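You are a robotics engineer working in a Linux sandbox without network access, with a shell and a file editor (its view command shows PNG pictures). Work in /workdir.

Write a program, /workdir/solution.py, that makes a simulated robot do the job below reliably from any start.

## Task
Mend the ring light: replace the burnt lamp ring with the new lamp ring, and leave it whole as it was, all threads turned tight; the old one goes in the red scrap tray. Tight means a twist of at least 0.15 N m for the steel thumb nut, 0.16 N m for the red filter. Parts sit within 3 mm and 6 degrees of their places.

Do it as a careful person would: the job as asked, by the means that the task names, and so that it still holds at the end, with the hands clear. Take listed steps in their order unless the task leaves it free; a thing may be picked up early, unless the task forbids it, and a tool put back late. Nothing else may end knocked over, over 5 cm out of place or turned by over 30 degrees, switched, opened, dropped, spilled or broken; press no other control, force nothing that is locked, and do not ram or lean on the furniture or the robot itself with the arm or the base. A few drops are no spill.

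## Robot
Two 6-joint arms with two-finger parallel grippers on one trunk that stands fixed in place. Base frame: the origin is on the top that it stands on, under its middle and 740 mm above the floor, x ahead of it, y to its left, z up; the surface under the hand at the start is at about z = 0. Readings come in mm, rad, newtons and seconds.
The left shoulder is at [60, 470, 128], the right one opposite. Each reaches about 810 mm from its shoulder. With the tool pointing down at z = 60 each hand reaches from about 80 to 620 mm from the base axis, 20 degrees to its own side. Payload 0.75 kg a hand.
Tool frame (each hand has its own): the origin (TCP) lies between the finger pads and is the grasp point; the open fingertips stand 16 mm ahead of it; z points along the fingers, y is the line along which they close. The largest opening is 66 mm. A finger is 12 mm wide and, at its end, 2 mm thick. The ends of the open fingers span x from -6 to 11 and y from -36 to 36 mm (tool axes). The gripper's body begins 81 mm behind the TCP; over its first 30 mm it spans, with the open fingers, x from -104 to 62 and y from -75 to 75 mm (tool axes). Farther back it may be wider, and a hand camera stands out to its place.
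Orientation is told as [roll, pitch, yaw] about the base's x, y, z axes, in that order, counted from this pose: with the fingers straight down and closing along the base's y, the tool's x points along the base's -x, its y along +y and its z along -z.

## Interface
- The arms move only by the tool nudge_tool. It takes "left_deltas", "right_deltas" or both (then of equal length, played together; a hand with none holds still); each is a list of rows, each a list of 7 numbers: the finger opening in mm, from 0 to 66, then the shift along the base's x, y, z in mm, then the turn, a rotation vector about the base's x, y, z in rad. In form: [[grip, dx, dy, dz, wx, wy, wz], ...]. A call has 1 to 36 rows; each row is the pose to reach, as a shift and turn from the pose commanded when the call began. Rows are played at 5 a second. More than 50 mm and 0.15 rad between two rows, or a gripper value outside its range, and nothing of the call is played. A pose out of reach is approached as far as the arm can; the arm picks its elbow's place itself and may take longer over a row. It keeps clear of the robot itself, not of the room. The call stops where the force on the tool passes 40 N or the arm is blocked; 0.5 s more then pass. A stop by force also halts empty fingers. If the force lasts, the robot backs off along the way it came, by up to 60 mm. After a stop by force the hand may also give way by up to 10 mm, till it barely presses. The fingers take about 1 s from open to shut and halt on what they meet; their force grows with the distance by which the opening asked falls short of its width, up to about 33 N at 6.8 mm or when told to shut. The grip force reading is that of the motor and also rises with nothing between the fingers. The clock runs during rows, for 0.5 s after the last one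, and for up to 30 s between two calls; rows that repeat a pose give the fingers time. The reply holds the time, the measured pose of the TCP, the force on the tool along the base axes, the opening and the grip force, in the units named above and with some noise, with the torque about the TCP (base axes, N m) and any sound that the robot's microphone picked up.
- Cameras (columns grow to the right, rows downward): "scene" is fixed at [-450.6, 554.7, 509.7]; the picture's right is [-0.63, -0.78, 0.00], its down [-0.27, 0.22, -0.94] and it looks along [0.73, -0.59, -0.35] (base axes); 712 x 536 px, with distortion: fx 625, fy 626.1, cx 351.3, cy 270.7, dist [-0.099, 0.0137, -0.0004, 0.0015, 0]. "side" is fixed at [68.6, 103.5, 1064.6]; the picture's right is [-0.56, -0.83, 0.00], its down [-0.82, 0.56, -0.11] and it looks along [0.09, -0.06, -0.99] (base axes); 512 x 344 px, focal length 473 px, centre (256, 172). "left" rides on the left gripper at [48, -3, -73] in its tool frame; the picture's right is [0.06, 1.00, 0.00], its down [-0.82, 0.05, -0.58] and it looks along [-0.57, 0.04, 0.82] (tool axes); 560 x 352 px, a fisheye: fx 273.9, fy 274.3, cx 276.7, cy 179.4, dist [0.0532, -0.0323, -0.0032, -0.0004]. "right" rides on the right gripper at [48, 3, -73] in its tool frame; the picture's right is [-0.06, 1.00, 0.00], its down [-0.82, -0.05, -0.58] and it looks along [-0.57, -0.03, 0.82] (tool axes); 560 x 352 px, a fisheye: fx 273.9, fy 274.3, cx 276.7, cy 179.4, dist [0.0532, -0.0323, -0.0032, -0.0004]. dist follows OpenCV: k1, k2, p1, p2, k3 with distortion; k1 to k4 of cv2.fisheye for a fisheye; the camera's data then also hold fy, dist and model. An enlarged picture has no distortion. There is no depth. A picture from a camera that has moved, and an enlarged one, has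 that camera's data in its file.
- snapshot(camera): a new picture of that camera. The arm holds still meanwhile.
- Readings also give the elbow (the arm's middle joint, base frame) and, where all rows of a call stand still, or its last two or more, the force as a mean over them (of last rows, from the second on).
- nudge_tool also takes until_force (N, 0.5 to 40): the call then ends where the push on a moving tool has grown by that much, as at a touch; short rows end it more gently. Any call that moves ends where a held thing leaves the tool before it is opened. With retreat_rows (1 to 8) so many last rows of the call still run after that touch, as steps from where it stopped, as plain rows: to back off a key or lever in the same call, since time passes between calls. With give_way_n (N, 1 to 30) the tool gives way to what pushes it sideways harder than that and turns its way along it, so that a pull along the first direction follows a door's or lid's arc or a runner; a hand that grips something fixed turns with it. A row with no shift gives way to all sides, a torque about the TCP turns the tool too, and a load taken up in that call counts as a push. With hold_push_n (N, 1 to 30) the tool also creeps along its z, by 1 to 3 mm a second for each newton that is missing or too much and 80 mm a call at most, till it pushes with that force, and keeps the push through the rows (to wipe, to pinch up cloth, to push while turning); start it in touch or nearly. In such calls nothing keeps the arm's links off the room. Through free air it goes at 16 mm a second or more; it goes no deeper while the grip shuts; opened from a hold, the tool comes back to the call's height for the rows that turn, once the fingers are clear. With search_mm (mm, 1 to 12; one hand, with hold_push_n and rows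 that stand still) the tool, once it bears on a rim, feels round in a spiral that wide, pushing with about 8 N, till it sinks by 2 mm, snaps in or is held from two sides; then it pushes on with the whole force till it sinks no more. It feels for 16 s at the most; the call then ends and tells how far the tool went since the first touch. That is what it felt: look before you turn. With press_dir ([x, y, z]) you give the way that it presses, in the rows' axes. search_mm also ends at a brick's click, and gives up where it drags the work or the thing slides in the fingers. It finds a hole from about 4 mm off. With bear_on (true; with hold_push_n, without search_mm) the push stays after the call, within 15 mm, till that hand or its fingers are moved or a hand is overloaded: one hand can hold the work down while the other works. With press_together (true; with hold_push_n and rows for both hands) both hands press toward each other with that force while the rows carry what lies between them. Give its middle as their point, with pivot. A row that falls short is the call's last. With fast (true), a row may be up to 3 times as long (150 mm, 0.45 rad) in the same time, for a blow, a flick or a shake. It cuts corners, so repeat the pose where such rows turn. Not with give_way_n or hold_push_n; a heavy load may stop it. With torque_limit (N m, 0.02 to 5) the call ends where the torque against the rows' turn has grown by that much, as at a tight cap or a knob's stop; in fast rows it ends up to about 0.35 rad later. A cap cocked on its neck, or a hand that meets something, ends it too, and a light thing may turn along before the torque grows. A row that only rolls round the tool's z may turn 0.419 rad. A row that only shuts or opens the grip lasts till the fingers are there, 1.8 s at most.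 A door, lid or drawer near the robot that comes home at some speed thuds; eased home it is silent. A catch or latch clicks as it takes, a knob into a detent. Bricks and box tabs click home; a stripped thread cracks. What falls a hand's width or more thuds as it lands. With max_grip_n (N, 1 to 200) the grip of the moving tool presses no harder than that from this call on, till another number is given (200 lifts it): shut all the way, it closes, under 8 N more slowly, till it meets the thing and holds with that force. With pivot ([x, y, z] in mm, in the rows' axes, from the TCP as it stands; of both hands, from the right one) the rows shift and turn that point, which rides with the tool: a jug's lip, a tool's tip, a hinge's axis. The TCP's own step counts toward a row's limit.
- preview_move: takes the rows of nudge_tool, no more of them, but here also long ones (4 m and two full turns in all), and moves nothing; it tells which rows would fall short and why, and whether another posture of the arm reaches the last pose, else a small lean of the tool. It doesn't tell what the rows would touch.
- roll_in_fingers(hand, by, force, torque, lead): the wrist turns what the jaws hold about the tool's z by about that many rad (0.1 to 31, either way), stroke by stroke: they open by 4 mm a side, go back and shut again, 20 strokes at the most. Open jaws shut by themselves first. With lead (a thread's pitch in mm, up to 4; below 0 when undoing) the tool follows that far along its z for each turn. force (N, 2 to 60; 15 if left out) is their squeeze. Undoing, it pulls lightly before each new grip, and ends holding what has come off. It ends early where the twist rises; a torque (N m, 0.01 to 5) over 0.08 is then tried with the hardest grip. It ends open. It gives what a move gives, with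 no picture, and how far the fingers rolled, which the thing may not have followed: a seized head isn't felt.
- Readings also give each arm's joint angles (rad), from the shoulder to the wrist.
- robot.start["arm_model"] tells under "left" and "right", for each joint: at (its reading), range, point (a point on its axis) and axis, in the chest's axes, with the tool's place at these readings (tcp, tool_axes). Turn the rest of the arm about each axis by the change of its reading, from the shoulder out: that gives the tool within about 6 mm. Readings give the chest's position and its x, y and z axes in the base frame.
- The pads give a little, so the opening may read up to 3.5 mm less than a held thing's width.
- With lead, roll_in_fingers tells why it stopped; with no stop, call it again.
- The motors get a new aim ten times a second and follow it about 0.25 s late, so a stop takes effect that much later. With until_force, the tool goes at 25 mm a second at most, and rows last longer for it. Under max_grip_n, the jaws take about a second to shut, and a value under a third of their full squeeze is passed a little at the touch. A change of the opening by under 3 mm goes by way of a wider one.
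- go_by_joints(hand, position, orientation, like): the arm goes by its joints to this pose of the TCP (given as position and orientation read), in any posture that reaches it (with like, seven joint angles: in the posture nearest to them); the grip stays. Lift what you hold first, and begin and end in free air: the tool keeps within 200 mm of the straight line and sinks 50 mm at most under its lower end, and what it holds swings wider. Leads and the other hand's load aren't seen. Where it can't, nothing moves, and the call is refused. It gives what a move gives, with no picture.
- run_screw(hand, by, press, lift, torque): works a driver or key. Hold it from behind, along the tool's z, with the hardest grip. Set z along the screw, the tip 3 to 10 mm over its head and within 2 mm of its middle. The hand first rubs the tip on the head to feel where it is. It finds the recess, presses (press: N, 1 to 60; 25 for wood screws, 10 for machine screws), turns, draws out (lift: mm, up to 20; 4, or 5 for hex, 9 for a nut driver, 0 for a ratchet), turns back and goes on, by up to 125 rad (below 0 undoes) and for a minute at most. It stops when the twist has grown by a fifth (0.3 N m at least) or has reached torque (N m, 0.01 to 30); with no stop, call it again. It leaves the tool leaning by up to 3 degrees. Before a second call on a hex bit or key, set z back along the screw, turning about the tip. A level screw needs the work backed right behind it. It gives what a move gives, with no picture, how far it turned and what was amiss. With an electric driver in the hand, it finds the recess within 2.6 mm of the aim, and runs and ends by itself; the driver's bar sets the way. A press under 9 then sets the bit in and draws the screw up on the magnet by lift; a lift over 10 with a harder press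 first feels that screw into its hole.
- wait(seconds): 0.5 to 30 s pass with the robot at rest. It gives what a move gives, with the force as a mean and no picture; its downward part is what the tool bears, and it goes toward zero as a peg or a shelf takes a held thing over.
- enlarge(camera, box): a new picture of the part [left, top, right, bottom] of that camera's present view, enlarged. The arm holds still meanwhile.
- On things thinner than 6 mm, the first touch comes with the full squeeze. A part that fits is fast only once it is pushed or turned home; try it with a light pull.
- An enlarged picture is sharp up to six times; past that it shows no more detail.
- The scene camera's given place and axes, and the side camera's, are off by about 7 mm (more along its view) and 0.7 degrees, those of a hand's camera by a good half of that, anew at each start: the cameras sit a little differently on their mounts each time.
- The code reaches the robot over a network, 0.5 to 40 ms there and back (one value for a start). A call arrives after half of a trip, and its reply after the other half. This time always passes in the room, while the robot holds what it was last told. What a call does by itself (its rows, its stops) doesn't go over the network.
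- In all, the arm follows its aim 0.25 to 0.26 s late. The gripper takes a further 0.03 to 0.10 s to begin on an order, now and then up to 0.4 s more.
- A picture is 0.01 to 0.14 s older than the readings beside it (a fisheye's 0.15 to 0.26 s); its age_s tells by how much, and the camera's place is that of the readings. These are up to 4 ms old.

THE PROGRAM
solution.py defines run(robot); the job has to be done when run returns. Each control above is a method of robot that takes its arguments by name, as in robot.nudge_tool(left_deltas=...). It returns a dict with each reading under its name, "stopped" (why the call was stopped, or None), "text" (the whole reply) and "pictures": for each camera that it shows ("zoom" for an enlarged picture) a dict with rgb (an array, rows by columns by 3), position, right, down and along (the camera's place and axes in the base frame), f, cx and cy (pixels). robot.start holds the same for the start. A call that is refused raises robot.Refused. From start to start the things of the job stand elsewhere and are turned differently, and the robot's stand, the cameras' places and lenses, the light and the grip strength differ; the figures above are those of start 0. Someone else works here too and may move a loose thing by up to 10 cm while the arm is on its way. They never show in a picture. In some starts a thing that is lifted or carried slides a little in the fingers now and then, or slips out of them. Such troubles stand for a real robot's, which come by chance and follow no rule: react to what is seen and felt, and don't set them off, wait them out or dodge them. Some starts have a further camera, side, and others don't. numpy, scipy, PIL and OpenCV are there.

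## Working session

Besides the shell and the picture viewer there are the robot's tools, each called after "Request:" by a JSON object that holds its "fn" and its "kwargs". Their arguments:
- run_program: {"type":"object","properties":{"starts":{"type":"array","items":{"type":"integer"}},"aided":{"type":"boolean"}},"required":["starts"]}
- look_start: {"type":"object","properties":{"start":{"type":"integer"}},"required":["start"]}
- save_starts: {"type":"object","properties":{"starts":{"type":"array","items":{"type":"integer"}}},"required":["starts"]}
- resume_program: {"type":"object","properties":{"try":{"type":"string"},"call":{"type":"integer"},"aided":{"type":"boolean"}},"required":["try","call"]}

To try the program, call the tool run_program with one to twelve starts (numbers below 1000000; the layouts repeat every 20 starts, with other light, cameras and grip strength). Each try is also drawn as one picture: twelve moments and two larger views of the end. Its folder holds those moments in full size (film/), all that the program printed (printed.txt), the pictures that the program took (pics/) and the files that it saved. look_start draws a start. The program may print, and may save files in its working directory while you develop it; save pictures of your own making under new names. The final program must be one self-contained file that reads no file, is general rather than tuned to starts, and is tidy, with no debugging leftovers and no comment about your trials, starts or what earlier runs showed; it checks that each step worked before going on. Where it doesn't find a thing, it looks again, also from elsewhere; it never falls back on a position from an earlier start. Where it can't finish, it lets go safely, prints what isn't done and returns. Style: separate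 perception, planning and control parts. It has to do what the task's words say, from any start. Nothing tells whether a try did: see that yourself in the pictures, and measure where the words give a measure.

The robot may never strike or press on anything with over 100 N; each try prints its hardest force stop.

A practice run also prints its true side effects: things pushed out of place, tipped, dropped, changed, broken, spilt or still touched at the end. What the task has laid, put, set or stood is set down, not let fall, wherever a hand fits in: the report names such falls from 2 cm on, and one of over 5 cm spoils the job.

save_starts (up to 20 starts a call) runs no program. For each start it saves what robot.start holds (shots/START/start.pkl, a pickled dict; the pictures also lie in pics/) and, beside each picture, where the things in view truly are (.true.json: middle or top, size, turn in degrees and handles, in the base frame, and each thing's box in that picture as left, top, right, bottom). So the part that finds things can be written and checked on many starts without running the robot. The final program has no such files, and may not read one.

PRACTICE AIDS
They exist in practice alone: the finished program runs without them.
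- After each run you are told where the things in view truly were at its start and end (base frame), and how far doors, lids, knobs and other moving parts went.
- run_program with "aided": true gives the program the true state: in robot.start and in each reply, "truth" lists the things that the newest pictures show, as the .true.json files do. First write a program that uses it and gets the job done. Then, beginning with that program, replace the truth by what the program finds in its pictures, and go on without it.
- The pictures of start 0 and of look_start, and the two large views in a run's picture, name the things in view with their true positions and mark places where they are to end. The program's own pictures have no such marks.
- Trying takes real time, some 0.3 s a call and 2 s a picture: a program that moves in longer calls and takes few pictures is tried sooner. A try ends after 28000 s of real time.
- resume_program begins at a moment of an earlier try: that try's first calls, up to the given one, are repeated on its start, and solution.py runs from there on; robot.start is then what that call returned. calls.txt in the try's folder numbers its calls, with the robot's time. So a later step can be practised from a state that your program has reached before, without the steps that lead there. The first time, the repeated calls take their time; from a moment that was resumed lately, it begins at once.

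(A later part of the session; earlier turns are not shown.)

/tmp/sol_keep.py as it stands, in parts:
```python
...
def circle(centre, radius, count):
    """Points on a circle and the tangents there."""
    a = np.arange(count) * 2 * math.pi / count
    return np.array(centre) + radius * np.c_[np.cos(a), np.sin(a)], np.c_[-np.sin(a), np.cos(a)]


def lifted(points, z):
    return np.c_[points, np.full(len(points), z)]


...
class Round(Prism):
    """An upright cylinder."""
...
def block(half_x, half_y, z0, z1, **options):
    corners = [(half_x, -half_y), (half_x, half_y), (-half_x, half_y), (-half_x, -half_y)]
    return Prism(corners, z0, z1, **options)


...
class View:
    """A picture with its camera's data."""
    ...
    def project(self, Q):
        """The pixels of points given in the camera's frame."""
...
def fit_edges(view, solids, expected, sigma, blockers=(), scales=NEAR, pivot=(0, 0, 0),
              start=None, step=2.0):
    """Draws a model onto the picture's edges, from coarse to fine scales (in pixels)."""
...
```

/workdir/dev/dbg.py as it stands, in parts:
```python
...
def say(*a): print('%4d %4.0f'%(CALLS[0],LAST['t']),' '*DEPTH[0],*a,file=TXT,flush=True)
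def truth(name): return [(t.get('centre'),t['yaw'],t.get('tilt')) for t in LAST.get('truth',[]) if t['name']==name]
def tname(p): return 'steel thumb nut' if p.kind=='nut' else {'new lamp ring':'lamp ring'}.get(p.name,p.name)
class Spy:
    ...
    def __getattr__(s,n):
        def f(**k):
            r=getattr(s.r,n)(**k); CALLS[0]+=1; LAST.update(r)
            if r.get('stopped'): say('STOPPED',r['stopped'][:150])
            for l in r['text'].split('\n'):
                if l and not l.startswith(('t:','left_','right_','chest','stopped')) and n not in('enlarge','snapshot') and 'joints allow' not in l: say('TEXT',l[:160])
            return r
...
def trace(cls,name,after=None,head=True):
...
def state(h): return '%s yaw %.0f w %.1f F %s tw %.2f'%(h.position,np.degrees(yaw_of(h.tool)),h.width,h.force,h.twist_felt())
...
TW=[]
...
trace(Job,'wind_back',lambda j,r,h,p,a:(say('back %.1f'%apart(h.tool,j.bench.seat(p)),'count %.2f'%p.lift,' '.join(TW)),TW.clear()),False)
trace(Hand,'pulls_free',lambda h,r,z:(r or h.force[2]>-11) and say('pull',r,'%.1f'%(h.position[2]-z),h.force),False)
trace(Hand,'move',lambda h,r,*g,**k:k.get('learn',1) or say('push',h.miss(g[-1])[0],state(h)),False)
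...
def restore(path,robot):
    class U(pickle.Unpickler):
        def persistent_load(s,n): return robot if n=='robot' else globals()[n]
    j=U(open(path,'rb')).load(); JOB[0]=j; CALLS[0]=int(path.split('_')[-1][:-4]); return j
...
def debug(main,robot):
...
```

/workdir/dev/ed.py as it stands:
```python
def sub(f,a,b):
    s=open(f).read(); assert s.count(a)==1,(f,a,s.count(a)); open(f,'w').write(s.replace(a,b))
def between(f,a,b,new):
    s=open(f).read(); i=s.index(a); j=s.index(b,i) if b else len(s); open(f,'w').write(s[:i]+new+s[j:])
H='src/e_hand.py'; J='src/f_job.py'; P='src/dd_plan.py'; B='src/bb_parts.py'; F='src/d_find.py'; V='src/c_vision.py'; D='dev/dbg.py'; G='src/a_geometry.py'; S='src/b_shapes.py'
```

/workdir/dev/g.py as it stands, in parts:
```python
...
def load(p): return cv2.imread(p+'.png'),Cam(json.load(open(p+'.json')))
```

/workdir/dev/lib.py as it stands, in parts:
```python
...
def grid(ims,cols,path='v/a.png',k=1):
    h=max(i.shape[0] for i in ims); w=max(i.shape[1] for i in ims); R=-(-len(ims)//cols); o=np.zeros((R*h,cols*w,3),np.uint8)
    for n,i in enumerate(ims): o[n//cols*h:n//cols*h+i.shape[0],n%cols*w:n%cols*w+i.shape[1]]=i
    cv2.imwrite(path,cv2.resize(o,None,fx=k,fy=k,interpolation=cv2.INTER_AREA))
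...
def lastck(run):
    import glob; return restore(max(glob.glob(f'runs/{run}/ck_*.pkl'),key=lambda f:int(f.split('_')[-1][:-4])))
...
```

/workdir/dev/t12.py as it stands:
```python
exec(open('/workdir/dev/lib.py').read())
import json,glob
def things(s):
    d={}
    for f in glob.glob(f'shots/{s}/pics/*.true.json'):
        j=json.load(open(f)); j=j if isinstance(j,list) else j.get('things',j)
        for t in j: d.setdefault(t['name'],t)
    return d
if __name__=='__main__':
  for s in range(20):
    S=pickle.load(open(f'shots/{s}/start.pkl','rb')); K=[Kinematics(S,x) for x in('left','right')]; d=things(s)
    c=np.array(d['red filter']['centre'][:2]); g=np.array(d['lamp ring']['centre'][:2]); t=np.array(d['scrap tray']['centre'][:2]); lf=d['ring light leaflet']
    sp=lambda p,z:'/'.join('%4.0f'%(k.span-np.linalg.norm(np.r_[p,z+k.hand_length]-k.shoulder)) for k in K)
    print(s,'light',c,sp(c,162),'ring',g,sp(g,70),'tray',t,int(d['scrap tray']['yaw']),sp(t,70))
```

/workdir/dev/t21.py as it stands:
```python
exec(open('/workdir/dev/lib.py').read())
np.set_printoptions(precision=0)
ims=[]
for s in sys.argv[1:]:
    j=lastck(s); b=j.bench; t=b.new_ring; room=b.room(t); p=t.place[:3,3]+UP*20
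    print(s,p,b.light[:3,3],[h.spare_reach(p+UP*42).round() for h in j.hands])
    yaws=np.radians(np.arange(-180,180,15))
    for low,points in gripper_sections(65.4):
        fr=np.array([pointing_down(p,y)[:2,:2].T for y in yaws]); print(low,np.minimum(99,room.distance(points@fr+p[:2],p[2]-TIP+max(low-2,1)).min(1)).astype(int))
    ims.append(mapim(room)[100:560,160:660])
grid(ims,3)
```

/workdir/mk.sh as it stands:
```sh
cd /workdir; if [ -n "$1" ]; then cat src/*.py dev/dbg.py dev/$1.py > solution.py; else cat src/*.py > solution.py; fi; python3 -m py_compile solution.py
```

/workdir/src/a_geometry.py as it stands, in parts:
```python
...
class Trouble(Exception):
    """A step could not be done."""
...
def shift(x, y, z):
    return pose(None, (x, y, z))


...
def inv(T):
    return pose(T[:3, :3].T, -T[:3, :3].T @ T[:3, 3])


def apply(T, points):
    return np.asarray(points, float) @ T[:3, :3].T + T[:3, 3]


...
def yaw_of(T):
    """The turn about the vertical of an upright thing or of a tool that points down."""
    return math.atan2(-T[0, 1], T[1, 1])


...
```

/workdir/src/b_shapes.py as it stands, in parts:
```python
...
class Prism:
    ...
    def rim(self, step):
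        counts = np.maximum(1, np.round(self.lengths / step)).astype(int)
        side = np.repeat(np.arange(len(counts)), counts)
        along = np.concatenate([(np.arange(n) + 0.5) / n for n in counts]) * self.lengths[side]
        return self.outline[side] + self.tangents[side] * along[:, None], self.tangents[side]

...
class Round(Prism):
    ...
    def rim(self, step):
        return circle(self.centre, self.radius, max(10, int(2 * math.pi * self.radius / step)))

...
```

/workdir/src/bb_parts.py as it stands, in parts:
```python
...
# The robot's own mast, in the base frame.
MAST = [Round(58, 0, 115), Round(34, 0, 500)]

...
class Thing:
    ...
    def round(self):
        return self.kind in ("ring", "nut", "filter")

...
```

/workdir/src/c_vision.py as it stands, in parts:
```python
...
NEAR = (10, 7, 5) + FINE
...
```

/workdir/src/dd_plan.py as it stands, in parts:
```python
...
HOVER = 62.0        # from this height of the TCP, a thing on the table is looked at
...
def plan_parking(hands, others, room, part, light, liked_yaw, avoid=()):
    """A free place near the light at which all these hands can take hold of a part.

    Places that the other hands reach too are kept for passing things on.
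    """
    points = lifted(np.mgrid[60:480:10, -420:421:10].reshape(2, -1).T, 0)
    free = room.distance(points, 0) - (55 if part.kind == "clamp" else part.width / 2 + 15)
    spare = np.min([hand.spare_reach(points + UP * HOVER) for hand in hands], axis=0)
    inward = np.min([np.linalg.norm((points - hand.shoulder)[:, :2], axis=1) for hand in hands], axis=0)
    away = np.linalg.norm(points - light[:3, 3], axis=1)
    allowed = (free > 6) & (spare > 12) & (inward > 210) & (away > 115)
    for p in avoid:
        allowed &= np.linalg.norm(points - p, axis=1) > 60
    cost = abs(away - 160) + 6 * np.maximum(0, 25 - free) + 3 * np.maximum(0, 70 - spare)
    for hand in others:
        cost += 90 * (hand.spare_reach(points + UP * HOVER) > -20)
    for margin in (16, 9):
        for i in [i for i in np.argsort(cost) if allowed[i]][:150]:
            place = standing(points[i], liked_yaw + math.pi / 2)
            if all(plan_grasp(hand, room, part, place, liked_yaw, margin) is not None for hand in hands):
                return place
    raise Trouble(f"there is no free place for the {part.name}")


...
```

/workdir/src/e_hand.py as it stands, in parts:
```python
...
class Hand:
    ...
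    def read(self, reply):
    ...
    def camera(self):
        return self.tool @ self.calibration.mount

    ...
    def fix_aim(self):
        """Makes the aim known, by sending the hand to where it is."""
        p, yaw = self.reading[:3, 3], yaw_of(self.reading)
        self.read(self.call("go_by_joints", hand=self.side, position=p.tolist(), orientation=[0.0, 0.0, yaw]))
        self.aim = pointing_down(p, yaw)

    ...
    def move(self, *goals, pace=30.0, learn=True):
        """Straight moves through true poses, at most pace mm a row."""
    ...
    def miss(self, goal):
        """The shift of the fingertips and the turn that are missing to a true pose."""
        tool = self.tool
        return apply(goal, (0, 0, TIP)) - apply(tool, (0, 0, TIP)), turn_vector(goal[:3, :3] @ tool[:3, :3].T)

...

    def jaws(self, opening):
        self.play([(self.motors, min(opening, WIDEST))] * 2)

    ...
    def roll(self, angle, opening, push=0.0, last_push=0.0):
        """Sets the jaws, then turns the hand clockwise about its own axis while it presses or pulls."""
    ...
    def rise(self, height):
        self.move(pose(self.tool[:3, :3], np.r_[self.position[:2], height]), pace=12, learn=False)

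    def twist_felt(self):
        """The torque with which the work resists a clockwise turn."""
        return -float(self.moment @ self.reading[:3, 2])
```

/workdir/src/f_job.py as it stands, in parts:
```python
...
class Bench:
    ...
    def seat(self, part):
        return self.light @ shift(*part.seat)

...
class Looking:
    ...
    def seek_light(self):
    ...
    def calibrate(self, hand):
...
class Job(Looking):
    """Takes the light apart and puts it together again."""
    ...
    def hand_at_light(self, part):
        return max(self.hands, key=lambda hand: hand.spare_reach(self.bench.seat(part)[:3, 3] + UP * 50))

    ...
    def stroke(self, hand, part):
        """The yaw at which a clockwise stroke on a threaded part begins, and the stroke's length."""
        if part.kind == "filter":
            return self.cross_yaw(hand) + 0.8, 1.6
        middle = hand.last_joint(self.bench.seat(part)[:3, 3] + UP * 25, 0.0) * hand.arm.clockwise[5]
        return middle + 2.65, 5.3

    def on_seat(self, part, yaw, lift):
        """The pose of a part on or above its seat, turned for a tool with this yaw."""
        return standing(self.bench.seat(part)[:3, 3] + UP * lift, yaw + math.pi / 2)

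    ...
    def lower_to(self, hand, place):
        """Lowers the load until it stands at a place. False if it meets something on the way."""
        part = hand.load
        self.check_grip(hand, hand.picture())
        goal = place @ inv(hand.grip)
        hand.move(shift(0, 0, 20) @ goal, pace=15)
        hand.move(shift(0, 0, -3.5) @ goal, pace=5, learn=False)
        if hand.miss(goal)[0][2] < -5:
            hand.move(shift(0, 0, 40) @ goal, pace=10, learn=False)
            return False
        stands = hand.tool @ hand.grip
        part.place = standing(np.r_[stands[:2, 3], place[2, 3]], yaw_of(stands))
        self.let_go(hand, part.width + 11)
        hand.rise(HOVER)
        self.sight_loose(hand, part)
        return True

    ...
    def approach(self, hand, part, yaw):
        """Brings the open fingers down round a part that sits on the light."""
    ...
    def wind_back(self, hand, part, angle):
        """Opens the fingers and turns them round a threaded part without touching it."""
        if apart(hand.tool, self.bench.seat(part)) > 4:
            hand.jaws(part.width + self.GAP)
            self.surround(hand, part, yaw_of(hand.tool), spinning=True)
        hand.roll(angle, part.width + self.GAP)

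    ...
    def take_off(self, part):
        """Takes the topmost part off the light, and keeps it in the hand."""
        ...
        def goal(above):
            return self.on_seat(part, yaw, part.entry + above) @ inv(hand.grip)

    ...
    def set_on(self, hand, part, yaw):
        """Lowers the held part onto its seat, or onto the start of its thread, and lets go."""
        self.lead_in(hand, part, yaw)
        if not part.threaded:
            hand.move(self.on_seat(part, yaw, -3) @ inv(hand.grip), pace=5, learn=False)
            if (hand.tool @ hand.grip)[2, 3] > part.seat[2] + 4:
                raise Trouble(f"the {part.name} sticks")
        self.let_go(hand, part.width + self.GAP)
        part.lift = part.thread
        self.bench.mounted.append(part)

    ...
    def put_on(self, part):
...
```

View /workdir/v/b.png

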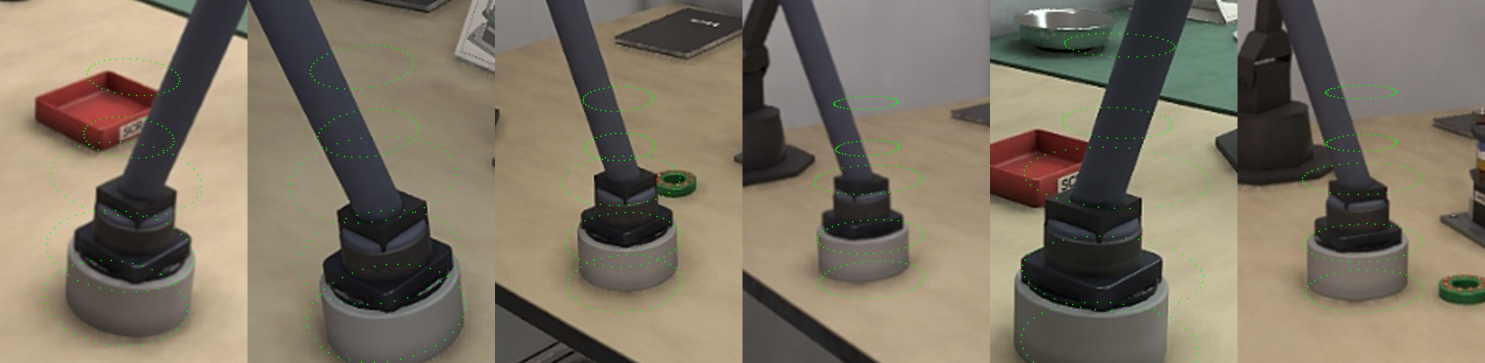

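```bash
cd /workdir; python3 - <<'E'
exec(open('dev/lib.py').read())
ims=[]
for s in (0,1,2,6,10,12):
    S=pickle.load(open(f'shots/{s}/start.pkl','rb')); v=View(S['pictures']['scene'])
    T=inv(v.camera); k=4
    best=max(((fit_edges(v,[Round(r,0,h)],T,np.r_[.001,.001,.001,15,15,1],scales=NEAR),r,h) for r in (48,50,52,54,56) for h in (44,48,52,56)),key=lambda x:x[0].score)
    T=best[0].T; print(s,best[0].score,best[1:],(v.camera@T)[:3,3])
    u=v.project(apply(T,[[0,0,110]]))[0]; x0,y0=int(u[0]-60),int(u[1]-100); x0=max(x0,0)
    im=cv2.resize(v.rgb[...,::-1],None,fx=k,fy=k,interpolation=cv2.INTER_CUBIC)
    P=[lifted(circle((x,0),r,40)[0],z) for r,z,x in ((52,50,0),(20,150,-14),(20,200,-32),(20,250,-50))]+[lifted(block(a,a,0,1).rim(4)[0],z) for a,z in ((36,70),(25,115))]
    for q in v.project(apply(T,np.concatenate(P))): cv2.circle(im,tuple(np.round((q+.5)*k).astype(int)),2,(0,255,0),-1)
    ims.append(im[y0*k:(y0+210)*k,x0*k:(x0+120)*k])
grid(ims,6,'v/b.png',0.5)
E
```

```text
0 0.6729446514836549 (50, 44) [-5.63 -8.57  0.79]
1 0.6328312515723746 (50, 44) [ -8.31 -16.79   0.04]
2 0.646865480924635 (52, 52) [24.5  20.15  0.13]
6 0.5667115365418723 (50, 48) [ 7.22 11.56  0.49]
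10 0.6014174421536339 (50, 44) [ 1.36 17.49  0.28]
12 0.6668064139547981 (50, 44) [-2.16 -0.27 -0.32]
```

View /workdir/v/b.png

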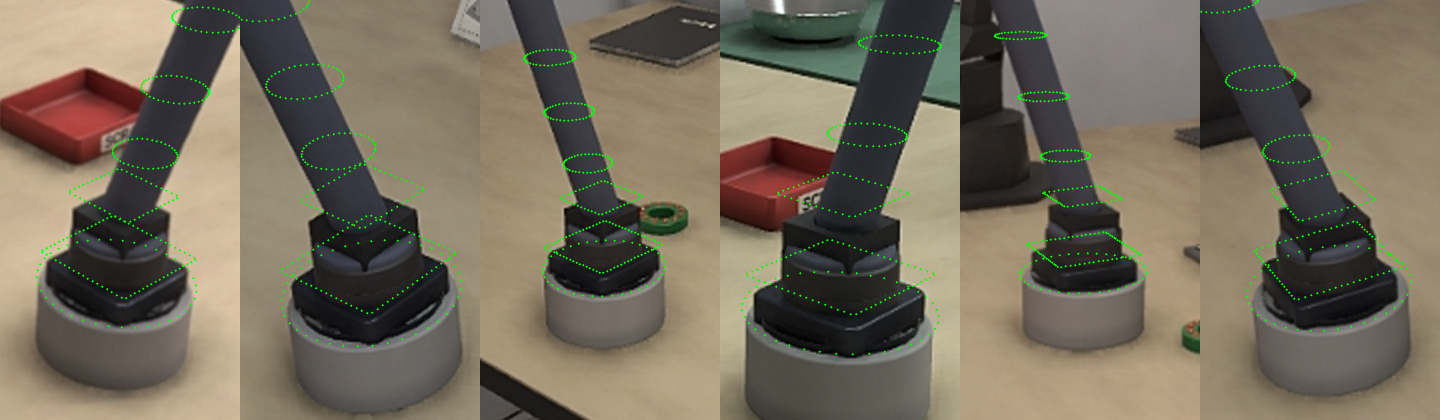

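```bash
cd /workdir; python3 - <<'E'
exec(open('dev/ed.py').read())
sub(B,'MAST = [Round(58, 0, 115), Round(34, 0, 500)]','MAST = [Round(56, 0, 62), Round(37, 0, 104), Round(26, 0, 150, (-7, 0)), Round(30, 0, 500, (-28, 0))]')
E
python3 dev/t21.py 018_start30; python3 - <<'E'
exec(open('dev/t12.py').read().split("if __name__")[0])
for r in sorted(glob.glob('runs/018*')+glob.glob('runs/016*')):
    s=int(r.split('start')[1])%20; d=things(s); j=lastck(r[5:]); b=j.bench
    c=np.r_[d['red filter']['centre'][:2],0]; m=apply(b.light,-c)
    print(r,'mast err',(b.mast[:3,3]-m)[:2],'light yaw %.1f'%np.degrees(yaw_of(b.light)),[h.calibration.x[12:].round(1) for h in j.hands])
E
```

```text
018_start30 [ 64. -73.  20.] [194.  74.   0.] [np.float64(48.0), np.float64(183.0)]
0 [26 17 13 13 13 11 17 23 34 43 40 29 21 15 11 11 11 14 21 28 37 47 45 35]
14 [19  9  6  6  5  4  9 18 29 39 36 26 16  9  2  5  6  6 11 21 32 41 40 29]
30 [ 4 -1 -1 -1 -1 -1 -1  9 22 30 26 18  4 -1 -1 -1 -1 -1 -1 10 22 30 29 19]
60 [-1 -1 -1 -1 -1 -1 -1 -1 11 21 19  7 -1 -1 -1 -1 -1 -1 -1 -1  7 18 16  6]
84 [82 72 63 50 43 32 16  4  4  6  6  1  7 21 37 44 56 65 76 88 97 99 99 94]
95 [-1 -1 -1 -1 -1 -1 -1 13 29 35 33 25 10 -1 -1 -1 -1 -1 -1 -1 -1 -1 -1 -1]
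128 [-1 -1  2 11 10  4 -1 -1  1  9  9  1 -1 -1  2 11 10  4 -1 -1 -1 -1 -1 -1]
runs/016_start2 mast err [1.07 8.16] light yaw 4.0 [array([ -5.8, -13.1,   2.5]), array([ 41.1, -17.1,  -0.3])]
runs/016_start4 mast err [-4.25  0.74] light yaw 0.1 [array([-8.6, -3.6,  0.9]), array([-7.2,  2.3,  0.7])]
runs/016_start5 mast err [0.83 9.75] light yaw 5.5 [array([-31.8, -10.5,   2.4]), array([54.9, -7.8,  3.1])]
runs/016_start6 mast err [-6.94  1.62] light yaw 0.5 [array([-22.2,  10.3,   1.3]), array([ 0. , 14.5,  1.9])]
runs/016_start8 mast err [-4.34 -1.87] light yaw -0.7 [array([ 5.1, 15.4, -2. ]), array([-2.3,  9. ,  1.6])]
runs/016_start9 mast err [  1.22 -10.13] light yaw -3.0 [array([-2.1,  6.7,  1.2]), array([-35.6,   3.3,   1.5])]
runs/018_start24 mast err [-5.78  2.82] light yaw 0.1 [array([-13. ,  -1.6,   1.5]), array([-12.5,   4.3,   0.9])]
runs/018_start25 mast err [-0.86 11.98] light yaw 5.9 [array([-34.3, -14.8,   1.1]), array([55.5, -7.1,  1.9])]
runs/018_start26 mast err [0.33 0.6 ] light yaw 0.6 [array([-27.1,   9.3,   1.5]), array([2.4, 9.6, 2.3])]
runs/018_start27 mast err [ 0.61 -3.39] light yaw 0.2 [array([-13.2,  -5.7,   1.2]), array([-10.8,  -6.4,  -0.6])]
runs/018_start29 mast err [-2.   -7.51] light yaw -3.1 [array([ 6.2,  6. , -1.1]), array([-38.3,   8.5,   0.8])]
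runs/018_start30 mast err [-3.68 -2.86] light yaw -1.8 [array([-6. , -1. ,  1.5]), array([-34.8,  -2.8,   2.1])]
runs/018_start31 mast err [-8.28 -2.77] light yaw -1.3 [array([1.9, 6.8, 0. ]), array([-25.1,   4.6,   0.9])]
runs/018_start32 mast err [-0.81 -0.42] light yaw -1.4 [array([ 8.7, -6.7,  1.4]), array([-11.9,  -7. ,   2.1])]
runs/018_start33 mast err [2.95 3.16] light yaw 2.1 [array([-13.6,  -1.3,   0.2]), array([21.9, -8.7,  0.6])]
runs/018_start34 mast err [-6.85  1.06] light yaw -1.4 [array([15.8, 24.2,  1.2]), array([-3.5, 28.5,  1.2])]
runs/018_start35 mast err [ 8.89 -0.86] light yaw -2.8 [array([36.8, -0.1,  3.3]), array([-5.2, -5.9, -1.2])]
runs/018_start38 mast err [-2.36 -0.04] light yaw -0.0 [array([6.2, 0.5, 0.9]), array([-3.6, -0.9,  1.3])]
```

```bash
cd /workdir; grep -c "> search" runs/018*/log.txt | tr '\n' ' '; echo; cat dev/slides.py; python3 dev/slides.py runs/018*/log.txt; grep -h "pull" runs/018*/log.txt | cut -c1-60 | awk '{print $4,$5,$6,$7,$8,$9}' | grep False; grep -h "back" runs/018*/log.txt | awk '{print int($4)}' | sort -n | uniq -c | tr '\n' ' '; grep "tighten" runs/018*/log.txt | cut -c14-200
```

```text
runs/018_start24/log.txt:0 runs/018_start25/log.txt:0 runs/018_start26/log.txt:0 runs/018_start27/log.txt:0 runs/018_start29/log.txt:0 runs/018_start30/log.txt:0 runs/018_start31/log.txt:0 runs/018_start32/log.txt:0 runs/018_start33/log.txt:0 runs/018_start34/log.txt:0 runs/018_start35/log.txt:0 runs/018_start38/log.txt:0 
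import sys,re,glob,numpy as np
for f in sys.argv[1:]:
    last=None; ctx=''
    for l in open(f):
        if re.search(r'> (take_off|pick_up)',l): ctx=l.split('>')[1].strip(); last=np.zeros(6)
        m=re.search(r'grip \[(.*?)\]',l)
        if m:
            g=np.array(m[1].split(),float)
            if abs(g-last).max()>4: print(f.split('/')[1],l[:4],ctx,g,l.split('at')[-1].strip()[:70])
            last=g
        if 'left the tool' in l and 'STOPPED' in l: print(f.split('/')[1],l[:4],ctx,'LEFT',l[20:50].strip())
018_start29  121 take_off right thumb nut [ 3.2  0.2 -0.   0.1 -4.6  1. ] [347.5  30.8 143.9] [([360.0, 123.0, 125.0], -90.0, 0), ([360.0, 36.0,
False 1.8 [ 3.6 -4.6 -10.2]
False 1.3 [ 2.1 -2.2 -10.6]
False 1.9 [ 0.3 0.4 -10.6]
False 2.8 [-5.1 7.6 -8.2] 
False 0.2 [-5.3 6.6 -7. ]
False 0.8 [-6.6 -9.8 -6.6] 
False 1.2 [-4.5 -8.3 -5.7] 
False 0.7 [-4.8 -8.5 -7.3] 
False 2.4 [ -6.1 -11.4 -9.2]
False 2.4 [ -6.6 -10.8 -9.
False 0.4 [ 4.3 8.2 -1.
False -0.5 [-3.9 -5.7 -3.5] 
False 1.5 [ -0.4 0.2 -10.9]
False 0.6 [ -4.2 5.6 -10.8]
False 0.5 [ -4.2 5. -10.9]
False 1.0 [ -5.8 8. -10.7]
False 0.6 [-3. 4.7 -7.5] 
False 0.9 [ -2.8 6.3 -10.9]
    239 0     204 1      51 2      18 3       2 4 t24/log.txt: 478  911    tighten True 0.20 0.29 0.30 0.34 0.40 0.30 0.16 0.11 0.19 0.26 0.41 0.35 [(125.0, -178.0, 0)]
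t24/log.txt: 550 1056    tighten True 0.14 0.28 0.38 0.33 0.31 0.31 0.07 0.20 0.30 0.39 0.26 0.27 [(125.0, 149.0, 0)]
t24/log.txt: 624 1179    tighten True 0.24 0.28 0.33 0.37 0.46 0.45 0.41 0.35 0.27 0.27 0.32 0.44 [(124.0, -50.0, 0)]
t25/log.txt: 509  936    tighten True 0.16 0.11 0.18 0.25 0.28 0.31 0.25 0.19 0.15 0.16 0.21 0.31 [(125.0, 139.0, 0)]
t25/log.txt: 581 1080    tighten True 0.28 0.19 0.12 0.13 0.16 0.27 0.29 0.22 0.15 0.14 0.12 0.18 [(125.0, 159.0, 0)]
t25/log.txt: 652 1195    tighten True 0.25 0.30 0.36 0.38 0.34 0.39 0.26 0.27 0.25 0.28 0.35 0.44 [(124.0, -73.0, 0)]
t27/log.txt: 615 1085    tighten True 0.17 0.25 0.30 0.34 0.29 0.20 0.08 0.19 0.22 0.31 0.23 0.29 [(125.0, 133.0, 0)]
t27/log.txt: 701 1251    tighten True 0.23 0.18 0.13 0.04 0.19 0.31 0.26 0.19 0.11 0.08 0.18 0.22 [(125.0, 171.0, 0)]
t27/log.txt: 784 1392    tighten True 0.12 0.19 0.25 0.32 0.38 0.44 0.33 0.25 0.25 0.33 0.21 0.37 [(124.0, -82.0, 0)]
t29/log.txt: 479  898    tighten True 0.23 0.11 0.10 0.22 0.29 0.35 0.25 0.22 0.14 0.09 0.21 0.24 [(125.0, 159.0, 0)]
t29/log.txt: 551 1046    tighten True 0.22 0.22 0.30 0.27 0.29 0.18 0.12 0.29 0.34 0.31 0.26 0.24 [(125.0, 136.0, 0)]
t29/log.txt: 625 1164    tighten True 0.26 0.26 0.25 0.29 0.24 0.18 0.39 0.42 0.33 0.38 0.29 0.30 [(124.0, -89.0, 0)]
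t31/log.txt: 514  924    tighten True 0.23 0.17 0.09 0.19 0.31 0.34 0.27 0.29 0.16 0.11 0.10 0.27 [(125.0, 157.0, 0)]
t31/log.txt: 597 1084    tighten True 0.19 0.31 0.30 0.37 0.33 0.35 0.12 0.10 0.26 0.36 0.40 0.37 [(125.0, 160.0, 0)]
t31/log.txt: 674 1210    tighten True 0.22 0.34 0.41 0.49 0.46 0.38 0.27 0.34 0.44 0.43 0.50 0.46 [(124.0, -65.0, 0)]
t33/log.txt: 515  961    tighten True 0.22 0.36 0.40 0.33 0.29 0.28 0.13 0.25 0.29 0.34 0.34 0.30 [(125.0, 149.0, 0)]
t33/log.txt: 592 1116    tighten True 0.14 0.20 0.32 0.31 0.36 0.38 0.24 0.15 0.12 0.21 0.32 0.38 [(125.0, -117.0, 0)]
t33/log.txt: 669 1241    tighten True 0.39 0.32 0.31 0.35 0.28 0.35 0.40 0.34 0.34 0.38 0.38 0.31 [(124.0, -82.0, 0)]
t34/log.txt: 495  903    tighten True 0.29 0.23 0.16 0.09 0.12 0.26 0.35 0.33 0.26 0.25 0.17 0.14 [(125.0, -156.0, 0)]
t34/log.txt: 584 1067    tighten True 0.22 0.21 0.17 0.14 0.26 0.30 0.28 0.22 0.21 0.12 0.12 0.24 [(125.0, 174.0, 0)]
t34/log.txt: 660 1188    tighten True 0.24 0.38 0.36 0.45 0.48 0.38 0.27 0.40 0.38 0.44 0.46 0.46 [(124.0, -67.0, 0)]
t35/log.txt: 572 1031    tighten True 0.20 0.27 0.20 0.16 0.20 0.04 0.34 0.29 0.32 0.26 0.23 0.21 [(125.0, -176.0, 0)]
t35/log.txt: 648 1183    tighten True 0.21 0.25 0.23 0.20 0.13 0.09 0.29 0.32 0.29 0.25 0.20 0.12 [(125.0, -4.0, 0)]
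t35/log.txt: 743 1336    tighten True 0.24 0.26 0.28 0.30 0.37 0.43 0.33 0.20 0.19 0.29 0.34 0.32 [(124.0, -48.0, 0)]
t38/log.txt: 467  851    tighten True 0.11 0.18 0.19 0.22 0.30 0.27 0.25 0.21 0.12 0.11 0.22 0.32 [(125.0, 167.0, 0)]
t38/log.txt: 543 1006    tighten True 0.23 0.18 0.11 0.11 0.24 0.30 0.24 0.25 0.15 0.12 0.06 0.26 [(125.0, 161.0, 0)]
t38/log.txt: 608 1114    tighten True 0.30 0.35 0.40 0.51 0.44 0.41 0.15 0.31 0.41 0.50 0.39 0.34 [(124.0, -99.0, 0)]
```

```bash
cd /workdir; python3 - <<'E'
exec(open('dev/ed.py').read())
sub(H,'''    def jaws(self, opening):''','''    def touch_down(self, goal):
        """Lowers the load, the last bit step by step, until it bears. False if that is above the goal."""
        self.move(shift(0, 0, 5) @ goal, pace=5, learn=False)
        for height in range(3, -12, -2):
            if self.force[2] > 4.5 or self.miss(goal)[0][2] > 1.5:
                break
            self.move(shift(0, 0, height) @ goal, learn=False)
        return self.miss(goal)[0][2] > -5.5

    def jaws(self, opening):''')
sub(J,'''        hand.move(shift(0, 0, -3.5) @ goal, pace=5, learn=False)
        if hand.miss(goal)[0][2] < -5:
            hand.move(shift(0, 0, 40) @ goal, pace=10, learn=False)
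            return False
''','''        if not hand.touch_down(goal):
            hand.rise(HOVER)
            return False
''')
sub(J,'''        if not part.threaded:
            hand.move(self.on_seat(part, yaw, -3) @ inv(hand.grip), pace=5, learn=False)
            if (hand.tool @ hand.grip)[2, 3] > part.seat[2] + 4:
                raise Trouble(f"the {part.name} sticks")
''','''        if not part.threaded and not hand.touch_down(self.on_seat(part, yaw, 0) @ inv(hand.grip)):
            raise Trouble(f"the {part.name} sticks")
''')
sub(P,"+ 3 * np.maximum(0, 70 - spare)\n","+ 3 * np.maximum(0, 70 - spare)\n    cost += np.maximum(0, 300 - inward)\n")
sub(D,"say('STOPPED',r['stopped'][:150])","say('STOPPED',r['stopped'][:90],r['left_contact_force'],r['right_contact_force'],r['left_position'],r['right_position'])")
sub(D,"'chest','stopped')","'chest','stopped','stops so far')")
sub(D,"trace(Hand,'pulls_free'","trace(Hand,'touch_down',lambda h,r,g:say('touch',r,'%.1f'%-h.miss(g)[0][2],h.force),False)\ntrace(Hand,'pulls_free'")
E
cat > dev/e7.py <<'E'
def creep(j,h,part,first):
    j.approach(h,part,first); tw=[]
    for k in range(16): h.roll(-0.025,0); tw.append(h.twist_felt())
    print(part.name,np.round(tw,2).tolist(),truth(tname(part))); TW.clear()
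    j.wind_back(h,part,0.4); h.rise(170)
def main(robot):
    j=Job(robot); b=j.bench
    for h in j.hands: h.fix_aim()
    j.seek_light()
    for part in (b.parts[7],b.parts[5]):
        h=j.hand_at_light(part)
        if not h.calibration.fingers: j.calibrate(h)
        first,sweep=j.stroke(h,part)
        creep(j,h,part,first-sweep)
        j.take_off(part); j.put_on(part)
        creep(j,h,part,first-sweep)
def run(robot): debug(main,robot)
E
sh mk.sh e7
```

```text
(no output)
```

Request:
{"fn": "run_program", "kwargs": {"starts": [41,43,47], "aided": true}}

```text
start 41: the program ran to its end; ended at 459 s after 251 calls; force stops 0; side effects: rl nut0 is still touched; picture: runs/019_start41/film.png
truly, at the start (base frame, mm): lamp ring middle [226.0, -145.0, 7.0], turned -85.0 degrees; reflector ring middle [260.0, 30.0, 82.0], turned -90.0 degrees; diffuser ring middle [260.0, 30.0, 93.0], turned -90.0 degrees; polariser ring middle [260.0, 30.0, 103.0], turned -90.0 degrees; lamp clamp middle [260.0, 30.0, 113.0], turned -90.0 degrees; steel thumb nut middle [260.0, 73.0, 125.0], turned -90.0 degrees; steel thumb nut middle [260.0, -13.0, 125.0], turned -90.0 degrees; red filter middle [260.0, 30.0, 124.0], turned -90.0 degrees; burnt lamp ring middle [260.0, 30.0, 69.0], turned -90.0 degrees; red scrap tray top [230.0, -270.0, 4.0], turned -90.0 degrees; ring light leaflet middle [443.0, 60.0, 133.0], turned -97.0 degrees; scrap tray middle [230.0, -270.0, 14.0], turned -90.0 degrees; pen pot middle [600.0, -470.0, 49.0], turned -90.0 degrees
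truly, at the end (base frame, mm): lamp ring middle [226.0, -145.0, 7.0], turned -85.0 degrees; reflector ring middle [260.0, 30.0, 82.0], turned -90.0 degrees; diffuser ring middle [260.0, 30.0, 93.0], turned -90.0 degrees; polariser ring middle [260.0, 30.0, 103.0], turned -90.0 degrees; lamp clamp middle [260.0, 30.0, 113.0], turned -90.0 degrees; steel thumb nut middle [260.0, 73.0, 125.0], turned -98.0 degrees; steel thumb nut middle [260.0, -13.0, 125.0], turned -90.0 degrees; red filter middle [260.0, 30.0, 124.0], turned -49.0 degrees; burnt lamp ring middle [260.0, 30.0, 69.0], turned -90.0 degrees; red scrap tray top [230.0, -270.0, 4.0], turned -90.0 degrees; ring light leaflet middle [443.0, 60.0, 133.0], turned -97.0 degrees; scrap tray middle [230.0, -270.0, 14.0], turned -90.0 degrees; pen pot middle [600.0, -470.0, 49.0], turned -90.0 degrees
red filter [-0.19, -0.18, -0.12, -0.16, -0.17, -0.18, -0.15, -0.18, -0.18, -0.16, -0.2, -0.19, -0.12, -0.11, -0.17, -0.14] [([260.0, 30.0, 124.0], -88.0, 0)]
red filter [-0.19, -0.2, -0.18, -0.2, -0.17, -0.11, -0.18, -0.14, -0.16, -0.13, -0.15, -0.14, -0.14, -0.17, -0.12, -0.19] [([260.0, 30.0, 124.0], -48.0, 0)]
left thumb nut [-0.09, -0.09, -0.07, -0.08, -0.04, -0.04, -0.06, -0.08, -0.08, -0.02, -0.06, -0.04, -0.02, -0.07, -0.02, -0.04] [([260.0, 73.0, 125.0], -76.0, 0), ([260.0, -13.0, 125.0], -90.0, 0)]
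CRASH Trouble('the fingers do not get round the left thumb nut')

start 43: the program ran to its end; ended at 230 s after 139 calls; force stops 0; side effects: rl filter is still touched; picture: runs/019_start43/film.png
truly, at the start (base frame, mm): lamp ring middle [153.0, -113.0, 7.0], turned -78.0 degrees; reflector ring middle [310.0, 30.0, 82.0], turned -90.0 degrees; diffuser ring middle [310.0, 30.0, 93.0], turned -90.0 degrees; polariser ring middle [310.0, 30.0, 103.0], turned -90.0 degrees; lamp clamp middle [310.0, 30.0, 113.0], turned -90.0 degrees; steel thumb nut middle [310.0, 73.0, 125.0], turned -90.0 degrees; steel thumb nut middle [310.0, -13.0, 125.0], turned -90.0 degrees; red filter middle [310.0, 30.0, 124.0], turned -90.0 degrees; burnt lamp ring middle [310.0, 30.0, 69.0], turned -90.0 degrees; red scrap tray top [280.0, -270.0, 4.0], turned -90.0 degrees; scrap tray middle [280.0, -270.0, 14.0], turned -90.0 degrees; ring light leaflet middle [573.0, -62.0, 133.0], turned -93.0 degrees
truly, at the end (base frame, mm): lamp ring middle [153.0, -113.0, 7.0], turned -78.0 degrees; reflector ring middle [310.0, 30.0, 82.0], turned -90.0 degrees; diffuser ring middle [310.0, 30.0, 93.0], turned -90.0 degrees; polariser ring middle [310.0, 30.0, 103.0], turned -90.0 degrees; lamp clamp middle [310.0, 30.0, 113.0], turned -90.0 degrees; steel thumb nut middle [310.0, 73.0, 125.0], turned -90.0 degrees; steel thumb nut middle [310.0, -13.0, 125.0], turned -90.0 degrees; red filter middle [310.0, 30.0, 124.0], turned -71.0 degrees; burnt lamp ring middle [310.0, 30.0, 69.0], turned -90.0 degrees; red scrap tray top [280.0, -270.0, 4.0], turned -90.0 degrees; ring light leaflet middle [573.0, -62.0, 133.0], turned -93.0 degrees; scrap tray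 middle [280.0, -270.0, 14.0], turned -90.0 degrees; pen pot middle [650.0, -470.0, 49.0], turned -90.0 degrees
red filter [-0.2, -0.16, -0.14, -0.13, -0.13, -0.13, -0.17, -0.19, -0.17, -0.13, -0.12, -0.2, -0.14, -0.13, -0.13, -0.18] [([310.0, 30.0, 124.0], -88.0, 0)]
CRASH Trouble('the fingers are off the red filter')

start 47: the program ran to its end; ended at 604 s after 361 calls; force stops 0; side effects: none; picture: runs/019_start47/film.png
truly, at the start (base frame, mm): lamp ring middle [323.0, -118.0, 7.0], turned -15.0 degrees; reflector ring middle [360.0, 30.0, 82.0], turned -90.0 degrees; diffuser ring middle [360.0, 30.0, 93.0], turned -90.0 degrees; polariser ring middle [360.0, 30.0, 103.0], turned -90.0 degrees; lamp clamp middle [360.0, 30.0, 113.0], turned -90.0 degrees; steel thumb nut middle [360.0, 73.0, 125.0], turned -90.0 degrees; steel thumb nut middle [360.0, -13.0, 125.0], turned -90.0 degrees; red filter middle [360.0, 30.0, 124.0], turned -90.0 degrees; burnt lamp ring middle [360.0, 30.0, 69.0], turned -90.0 degrees; red scrap tray top [259.0, 2.0, 4.0], turned -87.0 degrees; scrap tray middle [259.0, 2.0, 14.0], turned -87.0 degrees; ring light leaflet middle [545.0, -26.0, 133.0], turned -103.0 degrees
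truly, at the end (base frame, mm): lamp ring middle [323.0, -118.0, 7.0], turned -15.0 degrees; reflector ring middle [360.0, 30.0, 82.0], turned -90.0 degrees; diffuser ring middle [360.0, 30.0, 93.0], turned -90.0 degrees; polariser ring middle [360.0, 30.0, 103.0], turned -90.0 degrees; lamp clamp middle [360.0, 30.0, 113.0], turned -90.0 degrees; steel thumb nut middle [360.0, 73.0, 125.0], turned -177.0 degrees; steel thumb nut middle [360.0, -13.0, 125.0], turned -90.0 degrees; red filter middle [360.0, 30.0, 124.0], turned -74.0 degrees; burnt lamp ring middle [360.0, 30.0, 69.0], turned -90.0 degrees; red scrap tray top [259.0, 2.0, 4.0], turned -87.0 degrees; scrap tray middle [259.0, 2.0, 14.0], turned -87.0 degrees; ring light leaflet middle [545.0, -26.0, 133.0], turned -103.0 degrees
red filter [-0.18, -0.19, -0.18, -0.19, -0.2, -0.2, -0.2, -0.19, -0.21, -0.17, -0.17, -0.13, -0.11, -0.15, -0.18, -0.14] [([360.0, 30.0, 124.0], -85.0, 0)]
red filter [-0.21, -0.15, -0.12, -0.15, -0.19, -0.17, -0.18, -0.21, -0.21, -0.2, -0.18, -0.17, -0.2, -0.17, -0.19, -0.16] [([360.0, 30.0, 124.0], -58.0, 0)]
left thumb nut [-0.11, -0.1, -0.03, -0.09, -0.06, -0.08, -0.03, -0.04, -0.07, -0.04, -0.01, -0.02, -0.0, -0.04, -0.01, -0.03] [([360.0, 73.0, 125.0], -75.0, 0), ([360.0, -13.0, 125.0], -90.0, 0)]
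left thumb nut [-0.08, -0.09, -0.12, -0.11, -0.13, -0.12, -0.12, -0.04, -0.09, -0.04, -0.04, -0.06, -0.06, -0.09, -0.11, -0.1] [([360.0, 73.0, 125.0], -177.0, 0), ([360.0, -13.0, 125.0], -90.0, 0)]
```

```bash
cd /workdir; grep -h "tighten" runs/019*/log.txt | cut -c1-150; for s in 41 43; do echo == $s; grep -m1 -B32 "!" runs/019_start$s/log.txt | grep -v "roll -0.03" | cut -c1-150; done
```

```text
 138  228    tighten True 0.21 0.27 0.33 0.37 0.44 0.45 0.34 0.25 0.17 0.28 0.41 0.44 [(124.0, -49.0, 0)]
 251  459    ! tighten the fingers do not get round the left thumb nut
 139  230    ! tighten the fingers are off the red filter
 169  263    tighten True 0.23 0.09 0.17 0.31 0.36 0.40 0.53 0.56 0.60 0.45 0.42 0.30 [(124.0, -59.0, 0)]
 330  559    tighten True 0.23 0.18 0.15 0.08 0.25 0.27 0.25 0.18 0.14 0.04 0.16 0.32 [(125.0, -178.0, 0)]
== 41
 218  370    sight 0.83 [-0.1  0.2  0.1  0.1 -0.5 -0.1]
 219  372    settle 0.7 True [-0.   0.1 -0. ]
 220  372    grip [ 1.7 -0.3  0.   0.  -2.  -0.3] w 22.6 at [264.2  89.2 133.5] [([260.0, 72.0, 141.0], -78.0, 2), ([260.0, -13.0, 125.0], -90.0, 0)]
 220  372    sight 0.86 [-0.1 -0.  -0.   0.1 -0.2  0.2]
 221  374    settle 0.6 True [ 0.2  0.1 -0. ]
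 222  376    push [ 0.4  0.1 -1.5] [263.2  90.5 145.4] yaw 89 w 22.6 F [-0.8  1.1  1.2] tw 0.01
 223  376    grip [ 1.2 -0.4 -0.   0.  -1.7  1.4] w 22.6 at [263.6  89.2 124.9] [([260.0, 73.0, 132.0], -77.0, 6), ([260.0, -13.0, 125.0], -90.0, 0)]
 223  376    sight 0.89 [-0.1  0.1  0.1  0.1  0.4  0.1]
 224  377   > screw_down left left thumb nut
 226  379    settle 0.9 True [0.5 0.1 1.1]
 227  384    roll 5.30 [263.   90.8 142.4] yaw 146 w 22.2 F [ 1.1 -2.7  8.3] tw 0.01
 228  388    back 0.8 count 5.26 
 228  388    settle 0.9 True [0.6 0.  1.2]
 229  393    roll 5.30 [262.9  90.3 141.4] yaw 146 w 22.2 F [-1.7  1.   2.6] tw 0.01
 230  397    back 0.7 count 4.41 
 233  400    settle 0.9 True [-0.5 -0.1  0.7]
 234  405    roll 5.30 [263.5  90.6 141.1] yaw 147 w 22.0 F [-0.3  0.2  8.6] tw 0.06
 235  410    back 0.5 count 3.57 
 235  410    settle 0.9 True [-0.   0.2  1. ]
 236  414    roll 5.30 [263.5  90.4 140.4] yaw 146 w 22.1 F [0.3 1.1 6.2] tw 0.00
 237  419    back 0.6 count 2.73 
 238  420    settle 0.9 True [-0.2  0.1  0.8]
 239  424    roll 5.30 [263.6  91.  139.5] yaw 146 w 22.4 F [-1.3  0.6  4.1] tw 0.02
 240  429    back 0.8 count 1.88 
 240  429    settle 0.9 True [-0.1 -0.   0.8]
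 241  434    roll 5.30 [263.6  90.8 138.8] yaw 146 w 22.1 F [-0.1  1.2  4.6] tw 0.02
 242  438    back 0.8 count 1.04 
 242  438    settle 0.9 True [0.4 0.2 0.7]
 243  442    roll 4.96 [262.8  90.8 137.8] yaw 166 w 22.1 F [0.3 1.1 4.3] tw 0.04
 245  448    back 1.0 count 0.20 0.03
 245  448    settle 0.9 True [0.7 0.5 0.6]
 251  459    back 19.1 count 0.00 0.07 0.04 0.00 0.11 0.30
 251  459    ! tighten the fingers do not get round the left thumb nut
== 43
  92  148    settle 0.6 True [ 0.5 -0.1  0.7]
  93  150    push [ 0.4 -0.  -0.5] [313.5  32.3 137.5] yaw -43 w 33.6 F [ 0.9 -2.8 -4.4] tw 0.01
  94  150    grip [ 2.3  0.8 -0.   0.1 -2.7  1.9] w 33.6 at [313.4  32.6 118.8] [([310.0, 30.0, 126.0], -36.0, 0)]
  94  150    sight 0.71 [ 0.1  0.2  0.  -1.1  0.5 -0.2]
  95  151   > screw_down left red filter
  97  154    settle 0.9 True [-0.2 -0.6  0.9]
  98  157    roll 1.60 [314.9  32.3 137.2] yaw -134 w 33.2 F [ 2.2 -4.4  0.4] tw 0.01
  99  159    back 0.7 count 1.75 
 100  160    settle 0.9 True [-0.2 -0.3  1.5]
 101  163    roll 1.60 [314.8  32.5 137.9] yaw -134 w 33.8 F [ 3.4 -6.2  6.3] tw 0.01
 102  165    back 0.8 count 1.49 
 102  165    settle 0.9 True [-0.3 -0.1  0.8]
 103  168    roll 1.60 [314.9  32.2 138.3] yaw -134 w 33.8 F [0.3 0.  1.5] tw 0.07
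 104  170    back 0.8 count 1.24 
 104  170    settle 0.9 True [-0.3  0.1 -1.1]
 105  173    roll 1.60 [314.5  32.1 139.9] yaw -134 w 33.7 F [ 0.7 -0.2  2. ] tw 0.09
 106  176    back 0.8 count 0.98 
 107  177    settle 0.9 True [-0.3  0.  -1.3]
 108  179    roll 1.60 [314.6  32.2 139.2] yaw -134 w 33.8 F [-1.7  1.8  0.3] tw 0.01
 109  182    back 0.4 count 0.73 
 109  182    settle 0.9 True [ 0.1 -0.3 -0.5]
 110  184    roll 1.60 [314.6  32.2 138.7] yaw -133 w 34.1 F [-2.   4.1 -0.6] tw 0.04
 111  187    back 0.7 count 0.47 
 111  187    settle 0.9 True [-0.3  0.  -1. ]
 112  190    roll 1.40 [314.7  32.3 138.9] yaw -122 w 33.9 F [-0.4  2.6  0.1] tw 0.04
 113  192    back 0.4 count 0.25 
 113  192    settle 0.9 True [-0.  -0.3 -1.3]
 119  203    back 0.6 count 0.01 0.05 0.01 0.07 0.03 -0.02
 121  205    settle 0.9 True [0.1 0.2 0.4]
 124  211    back 1.7 count 0.00 0.05 0.21
 125  212    settle 0.9 True [ 0.7 -0.5  0.7]
 133  223    settle 0.9 True [-0.3  0.8 -0.5]
 139  230    ! tighten the fingers are off the red filter
```

```bash
cd /workdir; sed -n '243,253p' runs/019_start41/calls.txt | cut -c1-600; sed -n '124,140p' runs/019_start43/calls.txt | cut -c1-200; ls runs/019_start41 runs/019_start41/film
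```

```text
243 442.4 s nudge_tool
244 444.0 s nudge_tool
245 448.3 s nudge_tool
246 450.5 s nudge_tool
247 451.8 s nudge_tool
248 453.4 s nudge_tool
249 454.9 s nudge_tool
250 456.2 s nudge_tool
251 458.6 s nudge_tool
124 210.6 s nudge_tool
125 211.7 s nudge_tool
126 213.7 s nudge_tool
127 214.8 s nudge_tool
128 215.9 s nudge_tool
129 217.1 s nudge_tool
130 218.2 s nudge_tool
131 219.3 s nudge_tool
132 221.2 s nudge_tool
133 222.6 s nudge_tool
134 224.5 s nudge_tool
135 225.7 s nudge_tool
136 226.8 s nudge_tool
137 227.9 s nudge_tool
138 229.1 s nudge_tool
139 230.2 s nudge_tool
runs/019_start41:
calls.txt
ck_216.pkl
ck_80.pkl
film
film.png
log.pkl
log.txt
map.png
pics
printed.txt
solution.py

runs/019_start41/film:
00_0s.png
01_30s.png
02_54s.png
03_76s.png
04_100s.png
05_129s.png
06_154s.png
07_193s.png
08_241s.png
09_298s.png
10_370s.png
11_459s.png
```

```bash
cd /workdir; cat > dev/e8.py <<'E'
def main(robot):
    j=restore('/workdir/runs/019_start41/ck_216.pkl',robot); b=j.bench
    trace(Hand,'play',lambda h,r,s:CALLS[0]>240 and say('   play',len(s),state(h),'aim',(h.aim-h.reading)[:3,3],'sag',np.degrees(h.sag),'M',h.moment*100),False)
    j.put_on(b.parts[5])
def run(robot): debug(main,robot)
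E
sh mk.sh e8
```

```text
(no output)
```

Request:
{"fn": "resume_program", "kwargs": {"try": "019_start41", "call": 216, "aided": true}}

```text
start 41: the program ran to its end; ended at 367 s after 2 calls; force stops 0; side effects: none; picture: runs/020_start41/film.png
truly, at the start (base frame, mm): lamp ring middle [226.0, -145.0, 7.0], turned -85.0 degrees; reflector ring middle [260.0, 30.0, 82.0], turned -90.0 degrees; diffuser ring middle [260.0, 30.0, 93.0], turned -90.0 degrees; polariser ring middle [260.0, 30.0, 103.0], turned -90.0 degrees; lamp clamp middle [260.0, 30.0, 113.0], turned -90.0 degrees; steel thumb nut middle [260.0, 73.0, 125.0], turned -90.0 degrees; steel thumb nut middle [260.0, -13.0, 125.0], turned -90.0 degrees; red filter middle [260.0, 30.0, 124.0], turned -90.0 degrees; burnt lamp ring middle [260.0, 30.0, 69.0], turned -90.0 degrees; red scrap tray top [230.0, -270.0, 4.0], turned -90.0 degrees; ring light leaflet middle [443.0, 60.0, 133.0], turned -97.0 degrees; scrap tray middle [230.0, -270.0, 14.0], turned -90.0 degrees; pen pot middle [600.0, -470.0, 49.0], turned -90.0 degrees
truly, at the end (base frame, mm): lamp ring middle [226.0, -145.0, 7.0], turned -85.0 degrees; reflector ring middle [260.0, 30.0, 82.0], turned -90.0 degrees; diffuser ring middle [260.0, 30.0, 93.0], turned -90.0 degrees; polariser ring middle [260.0, 30.0, 103.0], turned -90.0 degrees; lamp clamp middle [260.0, 30.0, 113.0], turned -90.0 degrees; steel thumb nut middle [260.0, 73.0, 131.0], turned -108.0 degrees; steel thumb nut middle [260.0, -13.0, 125.0], turned -90.0 degrees; red filter middle [260.0, 30.0, 124.0], turned -50.0 degrees; burnt lamp ring middle [260.0, 30.0, 69.0], turned -90.0 degrees; red scrap tray top [230.0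, -270.0, 4.0], turned -90.0 degrees; ring light leaflet middle [443.0, 60.0, 133.0], turned -97.0 degrees; scrap tray middle [230.0, -270.0, 14.0], turned -90.0 degrees; pen pot middle [600.0, -470.0, 49.0], turned -90.0 degrees
CRASH Trouble('stopped in row 3 (left hand): the held thing left the tool; the commanded pose is now the measured one')
```

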